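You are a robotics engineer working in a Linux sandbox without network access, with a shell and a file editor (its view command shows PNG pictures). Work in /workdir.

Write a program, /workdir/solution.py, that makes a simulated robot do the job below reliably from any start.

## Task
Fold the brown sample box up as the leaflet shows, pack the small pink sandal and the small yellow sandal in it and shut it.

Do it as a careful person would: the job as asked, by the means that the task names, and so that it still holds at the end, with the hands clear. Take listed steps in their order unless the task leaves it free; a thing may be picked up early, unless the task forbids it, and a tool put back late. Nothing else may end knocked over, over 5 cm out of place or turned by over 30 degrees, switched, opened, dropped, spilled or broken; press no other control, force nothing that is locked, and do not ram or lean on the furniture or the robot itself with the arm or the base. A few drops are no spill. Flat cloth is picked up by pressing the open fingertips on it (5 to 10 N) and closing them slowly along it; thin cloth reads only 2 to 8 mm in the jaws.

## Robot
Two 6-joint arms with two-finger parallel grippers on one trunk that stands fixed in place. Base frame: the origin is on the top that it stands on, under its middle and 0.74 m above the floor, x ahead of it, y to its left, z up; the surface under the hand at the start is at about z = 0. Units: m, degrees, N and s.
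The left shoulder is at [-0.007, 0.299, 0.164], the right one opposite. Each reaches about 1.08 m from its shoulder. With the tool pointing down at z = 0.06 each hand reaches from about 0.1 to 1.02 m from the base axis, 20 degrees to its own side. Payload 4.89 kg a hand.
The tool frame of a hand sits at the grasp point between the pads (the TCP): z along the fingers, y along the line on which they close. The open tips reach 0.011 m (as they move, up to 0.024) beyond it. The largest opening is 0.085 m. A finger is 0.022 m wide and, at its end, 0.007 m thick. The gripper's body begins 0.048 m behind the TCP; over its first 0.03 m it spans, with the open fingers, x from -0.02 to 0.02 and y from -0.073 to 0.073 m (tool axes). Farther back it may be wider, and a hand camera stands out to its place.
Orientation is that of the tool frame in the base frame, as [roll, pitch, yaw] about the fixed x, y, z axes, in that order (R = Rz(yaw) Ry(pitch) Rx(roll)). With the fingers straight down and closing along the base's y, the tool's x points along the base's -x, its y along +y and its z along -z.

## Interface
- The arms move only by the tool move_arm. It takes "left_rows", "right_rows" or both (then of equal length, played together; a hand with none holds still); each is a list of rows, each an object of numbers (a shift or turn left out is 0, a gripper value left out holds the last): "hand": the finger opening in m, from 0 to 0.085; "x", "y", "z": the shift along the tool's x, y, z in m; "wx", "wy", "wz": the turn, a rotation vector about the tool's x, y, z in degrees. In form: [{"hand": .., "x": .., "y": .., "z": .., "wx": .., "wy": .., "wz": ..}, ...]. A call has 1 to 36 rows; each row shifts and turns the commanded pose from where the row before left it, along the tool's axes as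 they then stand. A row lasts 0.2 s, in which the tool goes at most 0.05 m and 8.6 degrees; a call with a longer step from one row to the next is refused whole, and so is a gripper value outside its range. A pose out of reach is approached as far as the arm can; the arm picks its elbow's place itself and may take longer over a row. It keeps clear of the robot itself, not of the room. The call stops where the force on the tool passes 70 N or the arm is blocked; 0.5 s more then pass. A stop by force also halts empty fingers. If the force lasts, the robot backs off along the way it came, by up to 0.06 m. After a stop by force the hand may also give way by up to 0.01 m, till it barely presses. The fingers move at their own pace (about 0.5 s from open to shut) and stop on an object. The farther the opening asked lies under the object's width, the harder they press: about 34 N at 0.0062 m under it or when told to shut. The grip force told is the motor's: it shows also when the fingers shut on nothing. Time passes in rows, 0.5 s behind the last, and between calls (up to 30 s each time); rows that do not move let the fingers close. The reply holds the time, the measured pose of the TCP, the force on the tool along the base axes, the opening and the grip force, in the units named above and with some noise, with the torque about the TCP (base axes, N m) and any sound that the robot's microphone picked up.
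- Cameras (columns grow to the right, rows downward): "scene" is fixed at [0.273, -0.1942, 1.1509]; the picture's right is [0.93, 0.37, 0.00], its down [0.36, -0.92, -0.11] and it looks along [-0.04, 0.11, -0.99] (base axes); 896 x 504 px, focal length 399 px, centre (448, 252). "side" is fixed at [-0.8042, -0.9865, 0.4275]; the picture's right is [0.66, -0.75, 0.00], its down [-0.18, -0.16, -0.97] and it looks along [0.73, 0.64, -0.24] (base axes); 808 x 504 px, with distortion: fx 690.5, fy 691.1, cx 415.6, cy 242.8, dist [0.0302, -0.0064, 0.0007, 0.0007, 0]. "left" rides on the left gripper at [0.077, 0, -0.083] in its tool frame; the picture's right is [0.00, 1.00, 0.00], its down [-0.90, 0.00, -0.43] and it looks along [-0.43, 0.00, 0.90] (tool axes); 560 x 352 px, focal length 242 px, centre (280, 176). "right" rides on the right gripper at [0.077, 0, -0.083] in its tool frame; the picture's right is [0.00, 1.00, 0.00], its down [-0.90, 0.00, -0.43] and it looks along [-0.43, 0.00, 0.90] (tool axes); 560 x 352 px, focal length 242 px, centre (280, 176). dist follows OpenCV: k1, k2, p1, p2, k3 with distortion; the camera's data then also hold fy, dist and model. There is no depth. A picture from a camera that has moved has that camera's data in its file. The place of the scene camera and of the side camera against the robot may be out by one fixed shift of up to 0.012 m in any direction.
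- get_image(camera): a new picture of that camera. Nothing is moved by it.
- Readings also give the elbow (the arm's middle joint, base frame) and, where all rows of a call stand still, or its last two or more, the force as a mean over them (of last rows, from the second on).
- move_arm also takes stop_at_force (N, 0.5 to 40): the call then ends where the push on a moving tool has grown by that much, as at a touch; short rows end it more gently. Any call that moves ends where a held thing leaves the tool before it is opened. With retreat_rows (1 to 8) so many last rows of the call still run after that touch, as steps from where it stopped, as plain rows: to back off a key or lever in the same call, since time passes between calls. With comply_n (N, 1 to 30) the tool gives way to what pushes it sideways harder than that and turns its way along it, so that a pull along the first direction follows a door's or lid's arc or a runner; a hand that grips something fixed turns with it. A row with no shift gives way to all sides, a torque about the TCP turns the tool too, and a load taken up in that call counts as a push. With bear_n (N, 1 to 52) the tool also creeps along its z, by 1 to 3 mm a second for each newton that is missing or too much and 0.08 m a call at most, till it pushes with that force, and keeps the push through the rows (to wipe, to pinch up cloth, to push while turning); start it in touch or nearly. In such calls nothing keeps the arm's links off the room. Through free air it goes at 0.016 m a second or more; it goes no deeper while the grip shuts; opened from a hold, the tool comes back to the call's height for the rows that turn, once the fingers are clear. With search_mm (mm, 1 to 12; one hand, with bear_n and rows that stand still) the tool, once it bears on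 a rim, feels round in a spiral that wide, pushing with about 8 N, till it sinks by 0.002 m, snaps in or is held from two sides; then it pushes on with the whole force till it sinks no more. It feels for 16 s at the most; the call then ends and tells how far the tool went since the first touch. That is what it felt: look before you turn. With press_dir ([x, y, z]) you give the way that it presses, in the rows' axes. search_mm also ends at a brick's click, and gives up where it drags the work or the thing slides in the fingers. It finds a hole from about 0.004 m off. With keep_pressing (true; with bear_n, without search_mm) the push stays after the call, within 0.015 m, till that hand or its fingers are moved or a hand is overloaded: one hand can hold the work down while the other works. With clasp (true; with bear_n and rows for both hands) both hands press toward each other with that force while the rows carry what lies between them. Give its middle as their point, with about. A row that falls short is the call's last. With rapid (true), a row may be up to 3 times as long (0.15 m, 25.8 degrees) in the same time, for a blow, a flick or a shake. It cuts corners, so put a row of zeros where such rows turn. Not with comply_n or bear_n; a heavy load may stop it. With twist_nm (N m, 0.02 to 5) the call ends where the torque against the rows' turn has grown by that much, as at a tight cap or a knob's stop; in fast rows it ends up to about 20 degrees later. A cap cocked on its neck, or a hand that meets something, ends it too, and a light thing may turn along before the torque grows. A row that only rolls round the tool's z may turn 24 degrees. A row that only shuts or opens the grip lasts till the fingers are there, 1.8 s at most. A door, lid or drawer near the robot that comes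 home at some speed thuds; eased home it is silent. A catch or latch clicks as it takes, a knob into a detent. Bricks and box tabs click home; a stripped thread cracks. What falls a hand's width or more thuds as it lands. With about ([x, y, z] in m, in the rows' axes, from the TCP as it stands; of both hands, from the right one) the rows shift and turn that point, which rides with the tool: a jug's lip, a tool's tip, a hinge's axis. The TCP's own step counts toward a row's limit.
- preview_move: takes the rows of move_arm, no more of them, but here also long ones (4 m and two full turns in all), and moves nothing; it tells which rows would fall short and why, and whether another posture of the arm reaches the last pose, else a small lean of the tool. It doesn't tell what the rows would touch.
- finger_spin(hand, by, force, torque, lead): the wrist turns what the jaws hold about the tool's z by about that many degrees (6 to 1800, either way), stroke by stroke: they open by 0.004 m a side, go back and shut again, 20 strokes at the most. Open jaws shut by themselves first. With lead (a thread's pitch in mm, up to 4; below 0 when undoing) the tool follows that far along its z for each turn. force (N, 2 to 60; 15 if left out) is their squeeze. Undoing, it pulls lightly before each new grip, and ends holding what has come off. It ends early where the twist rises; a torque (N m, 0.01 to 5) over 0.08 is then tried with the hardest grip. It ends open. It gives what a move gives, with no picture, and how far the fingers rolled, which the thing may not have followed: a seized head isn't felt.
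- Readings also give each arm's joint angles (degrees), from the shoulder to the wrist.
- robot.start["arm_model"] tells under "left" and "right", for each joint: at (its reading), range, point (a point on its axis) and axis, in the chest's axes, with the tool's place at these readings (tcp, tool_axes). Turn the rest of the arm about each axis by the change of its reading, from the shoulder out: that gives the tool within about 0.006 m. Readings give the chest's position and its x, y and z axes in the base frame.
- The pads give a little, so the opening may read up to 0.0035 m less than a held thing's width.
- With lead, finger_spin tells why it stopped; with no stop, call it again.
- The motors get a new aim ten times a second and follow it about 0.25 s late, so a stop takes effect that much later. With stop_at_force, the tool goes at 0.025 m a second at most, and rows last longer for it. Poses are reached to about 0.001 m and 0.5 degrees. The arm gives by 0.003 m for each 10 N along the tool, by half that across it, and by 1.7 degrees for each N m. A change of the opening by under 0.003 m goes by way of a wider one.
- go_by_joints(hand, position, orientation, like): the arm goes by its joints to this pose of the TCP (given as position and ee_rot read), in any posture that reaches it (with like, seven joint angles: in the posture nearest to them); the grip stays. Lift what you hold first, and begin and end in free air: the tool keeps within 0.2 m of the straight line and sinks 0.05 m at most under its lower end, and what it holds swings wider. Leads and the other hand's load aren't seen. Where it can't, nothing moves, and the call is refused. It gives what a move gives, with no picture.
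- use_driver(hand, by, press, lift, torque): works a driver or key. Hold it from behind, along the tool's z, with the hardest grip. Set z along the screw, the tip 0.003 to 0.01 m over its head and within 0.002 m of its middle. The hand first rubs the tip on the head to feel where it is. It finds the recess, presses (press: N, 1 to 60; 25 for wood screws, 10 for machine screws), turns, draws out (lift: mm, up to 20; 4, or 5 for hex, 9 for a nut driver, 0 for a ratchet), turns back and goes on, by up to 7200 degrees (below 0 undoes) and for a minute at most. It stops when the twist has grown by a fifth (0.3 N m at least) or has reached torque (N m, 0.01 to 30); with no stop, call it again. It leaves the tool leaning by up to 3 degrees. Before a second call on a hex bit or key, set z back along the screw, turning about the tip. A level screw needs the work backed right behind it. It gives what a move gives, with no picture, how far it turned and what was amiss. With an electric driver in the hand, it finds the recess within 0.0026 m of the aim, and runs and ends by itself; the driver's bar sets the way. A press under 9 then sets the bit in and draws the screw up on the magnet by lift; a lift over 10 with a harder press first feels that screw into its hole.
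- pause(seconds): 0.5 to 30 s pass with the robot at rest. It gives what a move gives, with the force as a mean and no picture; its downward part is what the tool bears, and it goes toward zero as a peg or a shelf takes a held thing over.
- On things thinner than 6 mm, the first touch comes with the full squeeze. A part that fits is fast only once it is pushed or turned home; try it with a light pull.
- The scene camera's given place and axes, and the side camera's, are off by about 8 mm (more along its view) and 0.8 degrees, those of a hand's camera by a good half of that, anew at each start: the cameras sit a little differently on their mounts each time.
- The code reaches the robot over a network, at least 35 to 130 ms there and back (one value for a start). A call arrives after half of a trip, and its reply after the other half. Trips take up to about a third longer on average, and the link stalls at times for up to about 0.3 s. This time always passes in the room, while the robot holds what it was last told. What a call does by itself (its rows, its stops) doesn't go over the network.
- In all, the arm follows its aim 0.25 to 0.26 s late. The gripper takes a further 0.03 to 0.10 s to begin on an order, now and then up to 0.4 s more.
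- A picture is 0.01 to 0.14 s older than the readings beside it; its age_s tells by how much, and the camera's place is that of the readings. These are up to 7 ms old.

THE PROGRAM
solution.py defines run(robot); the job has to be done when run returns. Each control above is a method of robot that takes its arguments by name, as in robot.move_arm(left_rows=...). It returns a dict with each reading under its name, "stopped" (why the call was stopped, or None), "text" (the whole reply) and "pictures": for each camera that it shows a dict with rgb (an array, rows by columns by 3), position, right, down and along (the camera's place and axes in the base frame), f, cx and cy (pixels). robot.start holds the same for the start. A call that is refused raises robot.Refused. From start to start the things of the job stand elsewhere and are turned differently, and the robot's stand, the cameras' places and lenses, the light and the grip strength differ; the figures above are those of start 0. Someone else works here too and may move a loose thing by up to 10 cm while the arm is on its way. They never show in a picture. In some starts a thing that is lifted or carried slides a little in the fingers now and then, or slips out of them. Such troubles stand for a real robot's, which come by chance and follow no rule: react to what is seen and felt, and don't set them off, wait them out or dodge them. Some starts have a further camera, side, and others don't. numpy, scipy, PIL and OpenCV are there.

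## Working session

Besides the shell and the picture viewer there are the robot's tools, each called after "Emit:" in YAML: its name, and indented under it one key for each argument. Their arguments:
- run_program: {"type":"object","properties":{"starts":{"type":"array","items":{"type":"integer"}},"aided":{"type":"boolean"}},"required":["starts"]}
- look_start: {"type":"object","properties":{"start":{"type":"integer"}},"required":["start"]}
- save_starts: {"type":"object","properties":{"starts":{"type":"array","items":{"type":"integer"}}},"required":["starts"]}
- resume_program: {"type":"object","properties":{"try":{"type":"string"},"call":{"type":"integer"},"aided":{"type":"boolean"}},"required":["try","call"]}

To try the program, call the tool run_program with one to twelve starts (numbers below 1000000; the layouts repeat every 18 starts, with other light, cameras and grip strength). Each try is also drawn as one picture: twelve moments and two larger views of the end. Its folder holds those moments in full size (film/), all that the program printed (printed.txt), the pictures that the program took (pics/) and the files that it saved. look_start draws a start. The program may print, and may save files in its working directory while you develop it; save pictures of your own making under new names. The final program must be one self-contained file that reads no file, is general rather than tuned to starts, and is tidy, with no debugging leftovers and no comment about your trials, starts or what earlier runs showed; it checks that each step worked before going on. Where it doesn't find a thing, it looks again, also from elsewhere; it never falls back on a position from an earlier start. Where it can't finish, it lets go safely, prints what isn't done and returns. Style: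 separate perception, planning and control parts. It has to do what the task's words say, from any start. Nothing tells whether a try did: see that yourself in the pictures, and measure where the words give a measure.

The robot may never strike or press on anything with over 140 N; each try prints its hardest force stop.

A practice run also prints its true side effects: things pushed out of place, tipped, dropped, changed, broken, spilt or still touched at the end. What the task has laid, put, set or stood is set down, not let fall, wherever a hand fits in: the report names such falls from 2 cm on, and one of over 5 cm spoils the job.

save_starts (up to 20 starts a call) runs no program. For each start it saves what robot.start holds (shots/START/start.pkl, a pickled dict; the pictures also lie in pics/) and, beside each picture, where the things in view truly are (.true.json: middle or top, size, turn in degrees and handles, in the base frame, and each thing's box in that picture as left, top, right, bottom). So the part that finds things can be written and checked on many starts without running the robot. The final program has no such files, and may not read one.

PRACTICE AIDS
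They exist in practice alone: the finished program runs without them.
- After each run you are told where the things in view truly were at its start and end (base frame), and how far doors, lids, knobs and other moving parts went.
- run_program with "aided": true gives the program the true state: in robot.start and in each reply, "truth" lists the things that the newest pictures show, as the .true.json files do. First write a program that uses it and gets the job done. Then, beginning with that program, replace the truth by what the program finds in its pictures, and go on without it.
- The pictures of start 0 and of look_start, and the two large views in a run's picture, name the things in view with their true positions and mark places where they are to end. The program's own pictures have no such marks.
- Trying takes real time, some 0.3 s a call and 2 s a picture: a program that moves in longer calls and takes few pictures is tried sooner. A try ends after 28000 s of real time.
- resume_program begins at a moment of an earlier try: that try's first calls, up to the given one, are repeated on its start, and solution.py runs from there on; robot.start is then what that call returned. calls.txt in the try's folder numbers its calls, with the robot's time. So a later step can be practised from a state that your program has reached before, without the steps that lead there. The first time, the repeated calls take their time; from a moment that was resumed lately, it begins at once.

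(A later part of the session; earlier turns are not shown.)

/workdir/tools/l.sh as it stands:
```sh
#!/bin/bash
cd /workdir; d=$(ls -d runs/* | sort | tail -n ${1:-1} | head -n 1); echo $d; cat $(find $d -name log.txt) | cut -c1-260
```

Emit:
run_program:
  starts: [0,6,13,3]
  aided: true

```text
start 0: the program ran to its end; ended at 59 s after 30 calls; force stops 0; side effects: none; picture: runs/063_start0/film.png
truly, at the start (base frame, m): brown sample box middle [0.153, -0.208, 0.002], turned -178.0 degrees; small pink sandal middle [0.058, 0.243, 0.015], turned 25.0 degrees; brown sample box inside top [0.153, -0.21, 0.003], turned -178.0 degrees; small yellow sandal middle [0.193, 0.066, 0.015], turned -149.0 degrees; box leaflet middle [0.609, -0.33, 0.133], turned -93.0 degrees; grey t-shirt middle [0.43, -0.019, 0.047]; folded teal t-shirt middle [0.467, -0.724, 0.029], turned -89.0 degrees; folded teal t-shirt middle [0.484, -0.719, 0.009], turned -91.0 degrees; brown sample box left lid wing middle [0.28, -0.434, 0.002], turned to 0.0 degrees (shut 90.0, open 0.0); jewel stud middle [0.438, 0.234, 0.022], turned 0.0 degrees; brown sample box left back ear middle [0.287, -0.317, 0.002], turned to 0.0 degrees (shut 90.0, open 0.0); low glitter strap middle [0.524, 0.302, 0.025], turned 0.0 degrees; tall silver strap middle [0.47, 0.302, 0.034], turned 0.0 degrees; brown sample box left front ear middle [0.28, -0.092, 0.002], turned to -0.0 degrees (shut 90.0, open 0.0)
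truly, at the end (base frame, m): brown sample box middle [0.153, -0.208, 0.002], turned -178.0 degrees; small pink sandal middle [0.058, 0.243, 0.015], turned 25.0 degrees; brown sample box inside top [0.153, -0.21, 0.003], turned -178.0 degrees; small yellow sandal middle [0.193, 0.066, 0.015], turned -149.0 degrees; brown sample box inner wall middle [0.147, -0.029, 0.002], turned to -0.0 degrees (shut 90.0, open 0.0); brown sample box right front ear middle [0.019, -0.1, 0.002], turned to -0.0 degrees (shut 90.0, open 0.0); brown sample box wall top middle [0.148, -0.06, 0.002], turned to -0.0 degrees (shut 90.0, open 0.0); brown sample box front wall middle [0.15, -0.093, 0.002], turned to -0.0 degrees (shut 90.0, open 0.0); bent shank middle [0.257, 0.212, 0.035], turned 0.0 degrees; brown sample box right side middle [0.023, -0.213, 0.002], turned to 0.0 degrees (shut 90.0, open 0.0); brown sample box left front ear middle [0.28, -0.092, 0.002], turned to -0.0 degrees (shut 90.0, open 0.0); right footbed middle [0.311, 0.294, 0.033], turned 0.0 degrees; brown sample box left side middle [0.284, -0.204, 0.002], turned to 0.0 degrees (shut 90.0, open 0.0); brown sample box right back ear middle [0.026, -0.325, 0.002], turned to 0.0 degrees (shut 90.0, open 0.0); grey t-shirt middle [0.43, -0.019, 0.047]; brown sample box back wall middle [0.157, -0.324, 0.002], turned to -0.0 degrees (shut 90.0, open 0.0)
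truly, parts that move: brown sample box left lid wing turns from 90 (shut) to 0 (open) degrees: 0 at the start, 0 to 0 on the way, 0 at the end; brown sample box left back ear turns from 90 (shut) to 0 (open) degrees: 0 at the start, 0 to 0 on the way, 0 at the end; brown sample box left front ear turns from 90 (shut) to 0 (open) degrees: -0 at the start, -0 to -0 on the way, -0 at the end; brown sample box front wall turns from 90 (shut) to 0 (open) degrees: -0 at the start, -0 to -0 on the way, -0 at the end; brown sample box left side turns from 90 (shut) to 0 (open) degrees: 0 at the start, 0 to 0 on the way, 0 at the end; brown sample box wall top turns from 90 (shut) to 0 (open) degrees: -0 at the start, -0 to -0 on the way, -0 at the end; brown sample box back wall turns from 90 (shut) to 0 (open) degrees: -0 at the start, -0 to -0 on the way, -0 at the end; brown sample box right side turns from 90 (shut) to 0 (open) degrees: 0 at the start, 0 to 0 on the way, 0 at the end

start 6: the program ran to its end; ended at 64 s after 32 calls; force stops 1, the hardest at 70 N; side effects: sample box is still touched; picture: runs/063_start6/film.png
truly, at the start (base frame, m): brown sample box middle [0.142, -0.188, 0.002], turned -92.0 degrees; small pink sandal middle [0.073, 0.209, 0.015], turned -63.0 degrees; brown sample box inside top [0.144, -0.188, 0.003], turned -92.0 degrees; small yellow sandal middle [0.262, 0.076, 0.015], turned -1.0 degrees; box leaflet middle [0.627, -0.326, 0.133], turned -95.0 degrees; grey t-shirt middle [0.43, -0.019, 0.048]; brown sample box right lid wing middle [0.368, -0.315, 0.003], turned to -0.0 degrees (shut 90.0, open 0.0); brown sample box lid flap middle [0.474, -0.198, 0.005], turned to -0.0 degrees (shut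 90.0, open 0.0); brown sample box left lid wing middle [0.376, -0.075, 0.003], turned to 0.0 degrees (shut 90.0, open 0.0); brown sample box lid middle [0.368, -0.195, 0.003], turned to 0.3 degrees (shut 90.0, open 0.0); jewel stud middle [0.438, 0.234, 0.022], turned 0.0 degrees; brown sample box right back ear middle [0.25, -0.322, 0.002], turned to 0.0 degrees (shut 90.0, open 0.0); folded teal t-shirt middle [0.467, -0.724, 0.029], turned -89.0 degrees; low glitter strap middle [0.524, 0.302, 0.025], turned 0.0 degrees; tall silver strap middle [0.47, 0.302, 0.034], turned 0.0 degrees; folded teal t-shirt middle [0.484, -0.719, 0.009], turned -91.0 degrees
truly, at the end (base frame, m): brown sample box middle [0.133, -0.209, 0.002], turned -97.0 degrees; small pink sandal middle [0.073, 0.209, 0.015], turned -63.0 degrees; brown sample box inside top [0.135, -0.209, 0.003], turned -97.0 degrees; small yellow sandal middle [0.262, 0.076, 0.015], turned -1.0 degrees; brown sample box front wall middle [0.018, -0.195, 0.002], turned to 0.4 degrees (shut 90.0, open 0.0); brown sample box right side middle [0.118, -0.338, 0.002], turned to 0.5 degrees (shut 90.0, open 0.0); brown sample box back wall middle [0.248, -0.222, 0.002], turned to 0.3 degrees (shut 90.0, open 0.0); brown sample box left side middle [0.149, -0.079, 0.002], turned to 0.4 degrees (shut 90.0, open 0.0); brown sample box wall top middle [-0.014, -0.191, 0.002], turned to -0.1 degrees (shut 90.0, open 0.0); brown sample box right front ear middle [0.006, -0.325, 0.002], turned to 0.4 degrees (shut 90.0, open 0.0); brown sample box right back ear middle [0.23, -0.352, 0.002], turned to 0.5 degrees (shut 90.0, open 0.0); brown sample box inner wall middle [-0.045, -0.188, 0.002], turned to -0.0 degrees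 (shut 90.0, open 0.0); brown sample box left front ear middle [0.037, -0.066, 0.002], turned to 0.4 degrees (shut 90.0, open 0.0); brown sample box left back ear middle [0.261, -0.092, 0.002], turned to 0.4 degrees (shut 90.0, open 0.0); brown sample box lid middle [0.358, -0.235, 0.002], turned to 0.2 degrees (shut 90.0, open 0.0); brown sample box right lid wing middle [0.347, -0.355, 0.002], turned to -0.0 degrees (shut 90.0, open 0.0)
truly, parts that move: brown sample box right lid wing turns from 90 (shut) to 0 (open) degrees: -0 at the start, -0 to -0 on the way, -0 at the end; brown sample box lid flap turns from 90 (shut) to 0 (open) degrees: -0 at the start, -0 to -0 on the way, -0 at the end; brown sample box left lid wing turns from 90 (shut) to 0 (open) degrees: 0 at the start, 0 to 0 on the way, 0 at the end; brown sample box lid turns from 90 (shut) to 0 (open) degrees: 0.3 at the start, 0.2 to 0.4 on the way, 0.2 at the end; brown sample box right back ear turns from 90 (shut) to 0 (open) degrees: 0 at the start, 0 to 0.5 on the way, 0.5 at the end; brown sample box front wall turns from 90 (shut) to 0 (open) degrees: -0 at the start, -0 to 0.4 on the way, 0.4 at the end; brown sample box left side turns from 90 (shut) to 0 (open) degrees: -0 at the start, -0 to 0.4 on the way, 0.4 at the end; brown sample box wall top turns from 90 (shut) to 0 (open) degrees: 0 at the start, -0.1 to 0 on the way, -0.1 at the end

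start 13: the program ran to its end; ended at 64 s after 35 calls; force stops 0; side effects: none; picture: runs/063_start13/film.png
truly, at the start (base frame, m): brown sample box middle [0.231, -0.195, 0.002], turned -179.0 degrees; small pink sandal middle [0.104, 0.17, 0.015], turned -73.0 degrees; brown sample box inside top [0.231, -0.197, 0.004], turned -179.0 degrees; small yellow sandal middle [0.133, 0.05, 0.015], turned 0.0 degrees; box leaflet middle [0.627, -0.297, 0.133], turned -85.0 degrees; grey t-shirt middle [0.43, -0.019, 0.048]; brown sample box left lid wing middle [0.354, -0.424, 0.002], turned to -0.0 degrees (shut 90.0, open 0.0); brown sample box left back ear middle [0.363, -0.306, 0.002], turned to 0.2 degrees (shut 90.0, open 0.0); brown sample box left front ear middle [0.36, -0.081, 0.003], turned to 0.4 degrees (shut 90.0, open 0.0); jewel stud middle [0.438, 0.234, 0.022], turned 0.0 degrees; brown sample box left side middle [0.362, -0.194, 0.002], turned to 0.0 degrees (shut 90.0, open 0.0); low glitter strap middle [0.524, 0.302, 0.025], turned 0.0 degrees; brown sample box lid middle [0.234, -0.422, 0.002], turned to 0.1 degrees (shut 90.0, open 0.0); tall silver strap middle [0.47, 0.302, 0.034], turned 0.0 degrees; folded teal t-shirt middle [0.467, -0.724, 0.029], turned -89.0 degrees; brown sample box lid flap middle [0.235, -0.528, 0.002], turned to -0.0 degrees (shut 90.0, open 0.0)
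truly, at the end (base frame, m): brown sample box middle [0.15, -0.203, 0.002], turned -176.0 degrees; small pink sandal middle [0.104, 0.17, 0.015], turned -73.0 degrees; brown sample box inside top [0.15, -0.205, 0.003], turned -176.0 degrees; small yellow sandal middle [0.133, 0.05, 0.015], turned 0.0 degrees; brown sample box front wall middle [0.142, -0.088, 0.002], turned to 0.2 degrees (shut 90.0, open 0.0); brown sample box right side middle [0.02, -0.212, 0.002], turned to 0.3 degrees (shut 90.0, open 0.0); brown sample box back wall middle [0.158, -0.319, 0.002], turned to 0.0 degrees (shut 90.0, open 0.0); brown sample box left side middle [0.281, -0.194, 0.002], turned to 0.3 degrees (shut 90.0, open 0.0); brown sample box wall top middle [0.14, -0.055, 0.002], turned to -0.0 degrees (shut 90.0, open 0.0); brown sample box right front ear middle [0.012, -0.1, 0.002], turned to 0.4 degrees (shut 90.0, open 0.0); brown sample box right back ear middle [0.028, -0.325, 0.002], turned to 0.5 degrees (shut 90.0, open 0.0); brown sample box inner wall middle [0.138, -0.024, 0.002], turned to 0.0 degrees (shut 90.0, open 0.0); brown sample box left front ear middle [0.273, -0.082, 0.002], turned to 0.5 degrees (shut 90.0, open 0.0); brown sample box left back ear middle [0.288, -0.307, 0.002], turned to 0.5 degrees (shut 90.0, open 0.0); brown sample box lid middle [0.166, -0.429, 0.002], turned to -0.0 degrees (shut 90.0, open 0.0); brown sample box right lid wing middle [0.047, -0.441, 0.002], turned to 0.1 degrees (shut 90.0, open 0.0)
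truly, parts that move: brown sample box left lid wing turns from 90 (shut) to 0 (open) degrees: -0 at the start, -0 to -0 on the way, -0 at the end; brown sample box left back ear turns from 90 (shut) to 0 (open) degrees: 0.2 at the start, 0.2 to 0.5 on the way, 0.5 at the end; brown sample box left front ear turns from 90 (shut) to 0 (open) degrees: 0.4 at the start, 0.4 to 1.8 on the way, 0.5 at the end; brown sample box left side turns from 90 (shut) to 0 (open) degrees: 0 at the start, 0 to 0.3 on the way, 0.3 at the end; brown sample box lid turns from 90 (shut) to 0 (open) degrees: 0.1 at the start, -0 to 0.1 on the way, -0 at the end; brown sample box lid flap turns from 90 (shut) to 0 (open) degrees: -0 at the start, -0 to -0 on the way, -0 at the end; brown sample box front wall turns from 90 (shut) to 0 (open) degrees: 0.3 at the start, 0.2 to 0.9 on the way, 0.2 at the end; brown sample box wall top turns from 90 (shut) to 0 (open) degrees: 0.1 at the start, -0 to 0.1 on the way, -0 at the end

start 3: the program ran to its end; ended at 70 s after 35 calls; force stops 0; side effects: none; picture: runs/063_start3/film.png
truly, at the start (base frame, m): brown sample box middle [0.137, -0.218, 0.002], turned 159.0 degrees; small pink sandal middle [0.102, 0.17, 0.015], turned -8.0 degrees; brown sample box inside top [0.136, -0.22, 0.003], turned 159.0 degrees; small yellow sandal middle [0.138, 0.055, 0.015], turned -23.0 degrees; grey t-shirt middle [0.43, -0.019, 0.047]; blue t-shirt middle [0.125, -0.739, 0.047]; folded teal t-shirt middle [0.467, -0.724, 0.029], turned -89.0 degrees; folded teal t-shirt middle [0.484, -0.719, 0.009], turned -91.0 degrees; brown sample box left front ear middle [0.299, -0.159, 0.002], turned to -0.0 degrees (shut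 90.0, open 0.0); jewel stud middle [0.438, 0.234, 0.022], turned 0.0 degrees; box leaflet middle [0.645, -0.304, 0.133], turned -92.0 degrees; brown sample box inner wall middle [0.201, -0.05, 0.002], turned to -0.0 degrees (shut 90.0, open 0.0); bent shank middle [0.257, 0.212, 0.035], turned 0.0 degrees; tall silver strap middle [0.47, 0.302, 0.034], turned 0.0 degrees; brown sample box wall top middle [0.189, -0.08, 0.002], turned to -0.0 degrees (shut 90.0, open 0.0); low glitter strap middle [0.524, 0.302, 0.025], turned 0.0 degrees
truly, at the end (base frame, m): brown sample box middle [0.139, -0.221, 0.002], turned 164.0 degrees; small pink sandal middle [0.102, 0.17, 0.015], turned -8.0 degrees; brown sample box inside top [0.138, -0.223, 0.003], turned 164.0 degrees; small yellow sandal middle [0.138, 0.055, 0.015], turned -23.0 degrees; brown sample box front wall middle [0.172, -0.11, 0.002], turned to 0.0 degrees (shut 90.0, open 0.0); brown sample box back wall middle [0.106, -0.332, 0.002], turned to 0.0 degrees (shut 90.0, open 0.0); brown sample box left side middle [0.264, -0.258, 0.002], turned to 0.4 degrees (shut 90.0, open 0.0); brown sample box right side middle [0.014, -0.184, 0.002], turned to 0.4 degrees (shut 90.0, open 0.0); brown sample box wall top middle [0.181, -0.079, 0.002], turned to -0.0 degrees (shut 90.0, open 0.0); brown sample box left front ear middle [0.296, -0.15, 0.002], turned to 0.0 degrees (shut 90.0, open 0.0); brown sample box right front ear middle [0.046, -0.076, 0.002], turned to 0.0 degrees (shut 90.0, open 0.0); brown sample box inner wall middle [0.19, -0.048, 0.002], turned to -0.0 degrees (shut 90.0, open 0.0); brown sample box left back ear middle [0.232, -0.366, 0.002], turned to 0.3 degrees (shut 90.0, open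 0.0); brown sample box right back ear middle [-0.018, -0.292, 0.002], turned to 0.3 degrees (shut 90.0, open 0.0); brown sample box lid middle [0.075, -0.438, 0.002], turned to -0.0 degrees (shut 90.0, open 0.0); brown sample box left lid wing middle [0.189, -0.475, 0.002], turned to 0.1 degrees (shut 90.0, open 0.0)
truly, parts that move: brown sample box left front ear turns from 90 (shut) to 0 (open) degrees: -0 at the start, -0 to -0 on the way, 0 at the end; brown sample box inner wall turns from 90 (shut) to 0 (open) degrees: -0 at the start, -0 to -0 on the way, -0 at the end; brown sample box wall top turns from 90 (shut) to 0 (open) degrees: -0 at the start, -0 to -0 on the way, -0 at the end; brown sample box left lid wing turns from 90 (shut) to 0 (open) degrees: 0 at the start, 0 to 0.1 on the way, 0.1 at the end; brown sample box front wall turns from 90 (shut) to 0 (open) degrees: -0 at the start, -0 to -0 on the way, 0 at the end; brown sample box left side turns from 90 (shut) to 0 (open) degrees: 0 at the start, 0 to 0.4 on the way, 0.4 at the end; brown sample box back wall turns from 90 (shut) to 0 (open) degrees: -0 at the start, -0 to -0 on the way, 0 at the end; brown sample box right side turns from 90 (shut) to 0 (open) degrees: 0 at the start, 0 to 0.4 on the way, 0.4 at the end
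```

```bash
cd /workdir && for i in 4 3 2 1; do tools/l.sh $i; done
```

```text
runs/063_start0
SEE #0 [ 0.153 -0.208  0.   ] 2.0 t 0 
right 0.03 [ 0.17  -0.187  0.268] 180 [ 0.  0. -1.] 0 4
right 0.03 [ 0.151 -0.187  0.161] 0 [ 0.  0. -1.] 0 7
right 0.03 [ 0.172 -0.177  0.21 ] -90 [ 0.  0. -1.] 0 10
left 0.03 [ 0.17  -0.187  0.268] -180 [ 0.  0. -1.] 0 14
left 0.03 [ 0.151 -0.187  0.161] 0 [ 0.  0. -1.] 0 17
left 0.03 [ 0.172 -0.177  0.21 ] -90 [ 0.  0. -1.] 0 20
yellow [0.193 0.066 0.   ] -149.0 23
pink [0.058 0.243 0.   ] 25.0 26
SEE #27 [ 0.153 -0.208  0.   ] 1.9 t 0 
  NOTE #28 ["left hand out of reach, approached as far as the arm can: row 4 (row 4: the arm would meet the robot's body; short by 0.014 m and 1.0 degrees)"] [([0.0366, 0.0627, 0.1357], [0.0, -0.1, 0.1], [-0.03, 0.0, -0.01])]
travel stopped fell short [0.0366 0.0627 0.1357] [ 0.153      -0.208       0.09418156]
  NOTE #29 ["left hand out of reach, approached as far as the arm can: row 1 (row 1: the arm would meet the robot's body; short by 0.042 m and 2.0 degrees)"] [([0.0365, 0.0631, 0.1358], [0.9, 0.3, 0.3], [-0.01, -0.01, -0.01])]
travel stopped fell short [0.0365 0.0631 0.1358] [ 0.153      -0.208       0.09418156]
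  NOTE #30 ["left hand out of reach, approached as far as the arm can: row 1 (row 1: the arm would meet the robot's body; short by 0.044 m and 2.0 degrees)"] [([0.0365, 0.0631, 0.1358], [-1.5, -0.8, -0.1], [0.0, 0.02, 0.0])]
travel stopped fell short [0.0365 0.0631 0.1358] [ 0.153      -0.208       0.09418156]
EXC Failed('the left hand was stopped (fell short)') [1481, 1473, 1369, 1119] raise Failed(f"the {hand} hand was stopped ({stopped})")
runs/063_start13
SEE #0 [ 0.231 -0.195  0.   ] 0.8 t 0 
right 0.03 [ 0.248 -0.175  0.268] -180 [ 0.  0. -1.] 0 4
right 0.03 [ 0.229 -0.175  0.161] 0 [ 0.  0. -1.] 0 7
right 0.03 [ 0.251 -0.164  0.21 ] -90 [ 0.  0. -1.] 0 10
left 0.03 [ 0.248 -0.175  0.268] -180 [ 0.  0. -1.] 0 14
left 0.03 [ 0.229 -0.175  0.161] 0 [ 0.  0. -1.] 0 17
left 0.03 [ 0.251 -0.164  0.21 ] -90 [ 0.  0. -1.] 0 20
yellow [0.133 0.05  0.   ] 0.0 23
pink [0.104 0.17  0.   ] -73.0 26
SEE #27 [ 0.231 -0.195  0.   ] 0.8 t 0 
pressed #32 l aim [ 0.  0. -1.] err [-0.5 -2.5 13.7] F [-6.9  8.1 30.5] w 85.9 box [-0. -1.  2.] 0  fw=1 lfe=2
there #33 l aim [ 0.  0. -1.] err [ 2.  -3.7  7.7] F [ 7.1  2.2 15.7] w 88.0 box [16. -4.  2.] 2  
free #34 l aim [  0.   0. 114.] err [-0.3 -2.3  0.6] F [0.4 0.2 0.8] w 85.3 box [15. -4.  2.] 2  
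SEE #35 [ 0.15  -0.203  0.   ] 3.9 t 0 
runs/063_start3
SEE #0 [ 0.137 -0.218  0.   ] -21.0 t 0 
right 0.03 [ 0.16  -0.206  0.268] 180 [ 0.  0. -1.] 0 4
right 0.03 [ 0.141 -0.206  0.161] 0 [ 0.  0. -1.] 0 7
right 0.03 [ 0.163 -0.196  0.21 ] -90 [ 0.  0. -1.] 0 10
left 0.03 [ 0.16  -0.206  0.268] 180 [ 0.  0. -1.] 0 14
left 0.03 [ 0.141 -0.206  0.161] 0 [ 0.  0. -1.] 0 17
left 0.03 [ 0.163 -0.196  0.21 ] -90 [ 0.  0. -1.] 0 20
yellow [0.138 0.055 0.   ] -23.0 23
pink [0.102 0.17  0.   ] -8.0 26
SEE #27 [ 0.137 -0.218  0.   ] -21.0 t 0 
pressed #31 l aim [0. 0. 1.] err [ 0.8 -2.  12.3] F [-2.8  9.9 26.7] w 85.7 box [ 0. -1.  2.] 0  
there #32 l aim [0. 0. 1.] err [ 0.1 -2.5  9.6] F [-1.5  8.4 20.9] w 87.8 box [-0. -6.  2.] -8  
  NOTE #33 ['stopped in row 3 (left hand): the held thing left the tool; the commanded pose is now the measured one'] [([0.1395, -0.2201, 0.0285], [0.5, -0.5, -0.2], [-0.06, -0.02, -0.01])]
free #34 l aim [  0.   0. 114.] err [2.3 3.5 1.4] F [0.2 0.2 0.5] w 85.1 box [-0. -6.  2.] -8  
SEE #35 [ 0.139 -0.221  0.   ] -16.5 t 0 
runs/063_start6
SEE #0 [ 0.142 -0.188  0.   ] 88.2 t 0 
right 0.03 [ 0.12  -0.167  0.268] -180 [ 0.  0. -1.] 0 4
right 0.03 [ 0.101 -0.167  0.161] 0 [ 0.  0. -1.] 0 7
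right 0.03 [ 0.123 -0.157  0.21 ] -90 [ 0.  0. -1.] 0 10
left 0.03 [ 0.12  -0.167  0.268] -180 [ 0.  0. -1.] 0 14
left 0.03 [ 0.101 -0.167  0.161] 0 [ 0.  0. -1.] 0 17
left 0.03 [ 0.123 -0.157  0.21 ] -90 [ 0.  0. -1.] 0 20
yellow [0.262 0.076 0.   ] -1.0 23
pink [0.073 0.209 0.   ] -63.0 26
SEE #27 [ 0.142 -0.188  0.   ] 88.1 t 0 
pressed #31 l aim [0. 0. 3.] err [-4.2  1.8 10.5] F [ 9.7  2.5 28.5] w 85.9 box [-1. -0.  2.] 0  
  NOTE #32 ['stopped in row 12 (left hand): the force on the tool passed its limit at 70 N (the readings are from after the stop); the commanded pose is now the measured one'] [([0.1258, -0.216, 0.0129], [0.3, -0.8, 4.1], [0.03, 0.02, 0.0])]
EXC Failed('the left hand was stopped (stopped in row 12 (left hand): the force on the tool passed its limit at 70 N (the readings are from after the stop); the commanded pose is now the measured one)') [1481, 1475, 1063] raise Failed(f"the {hand} hand was sto
```

```bash
cd /workdir; wc -l src/*.py; cat tools/b.sh tools/l.sh; cat src/a_base.py src/a_things.py
```

```text
   71 src/a_base.py
   72 src/a_things.py
  209 src/a_vision.py
  143 src/b_kin.py
  182 src/c_plan.py
   46 src/d_view.py
  222 src/e_fold.py
   32 src/f_pack.py
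  147 src/i_ctrl.py
  275 src/j_job.py
   57 src/z_dev.py
 1456 total
#!/bin/bash
# b.sh exp.py [run call]
cd /workdir; cat src/[a-y]_*.py src/z_dev.py $1 > solution.py
python3 - $2 $3 >> solution.py <<'P'
import sys,json,glob
r=None
if len(sys.argv)>2:
    r=[int(sys.argv[2]),None]
    for f in glob.glob('runs/%s*/**/aims.txt'%sys.argv[1],recursive=True):
        for l in open(f):
            j=json.loads(l)
            if j[0]==r[0]: r=j
print('RESUME=',r)
print('''_run=run
def run(robot):
    import traceback
    try: _run(robot)
    except Exception as e: log('EXC',repr(e)[:300],[f.lineno for f in traceback.extract_tb(e.__traceback__)],traceback.extract_tb(e.__traceback__)[-1].line)''')
P
python3 -m py_compile solution.py; date
#!/bin/bash
cd /workdir; d=$(ls -d runs/* | sort | tail -n ${1:-1} | head -n 1); echo $d; cat $(find $d -name log.txt) | cut -c1-260
import math
import re

import cv2
import numpy as np
from scipy import ndimage, optimize
from scipy.spatial.transform import Rotation

# ----------------------------------------------------------------------------------------------
# Geometry
# ----------------------------------------------------------------------------------------------

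UP = np.array([0.0, 0.0, 1.0])
HANDS = ("left", "right")
OTHER = {"left": "right", "right": "left"}


def vec(*parts):
    return np.array(parts, float)


def unit(v):
    v = np.asarray(v, float)
    return v / math.sqrt(v @ v)


def cross(a, b):
    return vec(a[1] * b[2] - a[2] * b[1], a[2] * b[0] - a[0] * b[2], a[0] * b[1] - a[1] * b[0])


def sind(angle):
    return math.sin(math.radians(angle))


def cosd(angle):
    return math.cos(math.radians(angle))


def wrap(angle):
    return (angle + 180.0) % 360.0 - 180.0


def heading(angle):
    return vec(cosd(angle), sind(angle), 0.0)


def azimuth(v):
    return math.degrees(math.atan2(v[1], v[0]))


def turn(axis, angle):
    x, y, z = unit(axis)
    k = np.array([[0, -z, y], [z, 0, -x], [-y, x, 0]])
    return np.eye(3) + sind(angle) * k + (1 - cosd(angle)) * (k @ k)


def frame(z, x):
    """Tool axes with the fingers along z and the camera side as near to x as can be."""
    z = unit(z)
    x = unit(x - z * (x @ z))
    return np.column_stack([x, cross(z, x), z])


def pointing_down(yaw, lean=0.0, toward=0.0):
    """Fingers down, camera side at azimuth yaw, the wrist leaning toward another azimuth."""
    return turn(heading(toward + 90), lean) @ frame(-UP, heading(yaw))


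def steps(first, last, size):
    return np.linspace(first, last, max(1, math.ceil(abs(last - first) / size - 1e-9)) + 1)[1:]


# ----------------------------------------------------------------------------------------------
# The box and the sandals
# ----------------------------------------------------------------------------------------------

CARD = 0.003
HALF_U, HALF_V, WALL, RIM = 0.1015, 0.0865, 0.058, 0.061
EAR_V, EAR = 0.083, 0.06
INNER_V, INNER = 0.151, 0.056
LID_V, LID, FLAP_V, FLAP = -0.145, 0.1625, -0.3075, 0.05
WING_U, WING = 0.097, 0.0495


class Failed(Exception):
    """A step that can't be done or didn't work."""


class Box:
    """The box's place: u runs to its left side, v to its front wall."""

    def __init__(self, x, y, angle):
        self.origin, self.angle = vec(x, y, 0.0), wrap(angle)
        self.u, self.v = heading(angle), heading(angle + 90)

    def at(self, u, v, z=0.0):
        return self.origin + u * self.u + v * self.v + z * UP

    def local(self, point):
        return (np.asarray(point) - self.origin) @ np.column_stack([self.u, self.v, UP])


def mirrored(half):
    return half + [(-u, v) for u, v in half[::-1]]


def blank():
    """The flat blank: for each convex panel its parent, a point of its crease, the way out from there, and its outline."""
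    panels = {
        "base": (None, (0, 0), (0, 1), mirrored([(HALF_U, -HALF_V), (HALF_U, HALF_V)])),
        "front": ("base", (0, HALF_V), (0, 1), mirrored([(0.103, HALF_V), (0.103, 0.1445)])),
        "top": ("front", (0, 0.1445), (0, 1), mirrored([(0.103, 0.1445), (0.099, INNER_V)])),
        "inner": ("top", (0, INNER_V), (0, 1), mirrored([(0.099, INNER_V), (0.096, INNER_V + INNER)])),
        "back": ("base", (0, -HALF_V), (0, -1), mirrored([(0.103, -HALF_V), (0.103, LID_V)])),
        "lid": ("back", (0, LID_V), (0, -1), mirrored([(WING_U, LID_V), (WING_U, FLAP_V)])),
        "flap": ("lid", (0, FLAP_V), (0, -1), mirrored([(0.092, FLAP_V), (0.081, FLAP_V - FLAP)])),
    }
    for s in (1, -1):
        inner, outer = s * HALF_U, s * (HALF_U + WALL)
        panels["side", s] = ("base", (inner, 0), (s, 0), [(inner, -EAR_V), (outer, -EAR_V), (outer, EAR_V), (inner, EAR_V)])
        panels["wing", s] = ("lid", (s * WING_U, 0), (s, 0), [(s * (WING_U + out), LID_V - far) for far, out in WING_OUTLINE])
        for e in (1, -1):
            panels["ear", s, e] = (("side", s), (0, e * EAR_V), (0, e),
                                   [(s * (HALF_U + up), e * (EAR_V + far)) for far, up in EAR_OUTLINE])
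    return panels


WING_OUTLINE = [(0.004, 0), (0.008, 0.012), (0.021, 0.025), (0.04, 0.038), (0.059, WING), (0.136, WING), (0.158, 0)]
EAR_OUTLINE = [(0, 0.003), (EAR, 0.003), (EAR, 0.048), (0.045, 0.057), (0, 0.057)]
PANELS = blank()
CREASES = list(PANELS)[1:]
SLABS = [np.array([(u, v, z) for u, v in panel[3] for z in (0, CARD)]) for panel in PANELS.values()]


def panel_frames(box, angles):
    """For each panel, the turn and the shift that take it from the flat blank to where it is."""
    frames = {"base": (np.column_stack([box.u, box.v, UP]), box.origin)}
    for name, angle in zip(CREASES, angles):
        parent, hinge, out, _ = PANELS[name]
        fold, hinge = turn(vec(out[1], -out[0], 0), angle), vec(*hinge, CARD / 2)
        axes, origin = frames[parent]
        frames[name] = (axes @ fold, origin + axes @ (hinge - fold @ hinge))
    return np.array([axes for axes, _ in frames.values()]), np.array([origin for _, origin in frames.values()])
```

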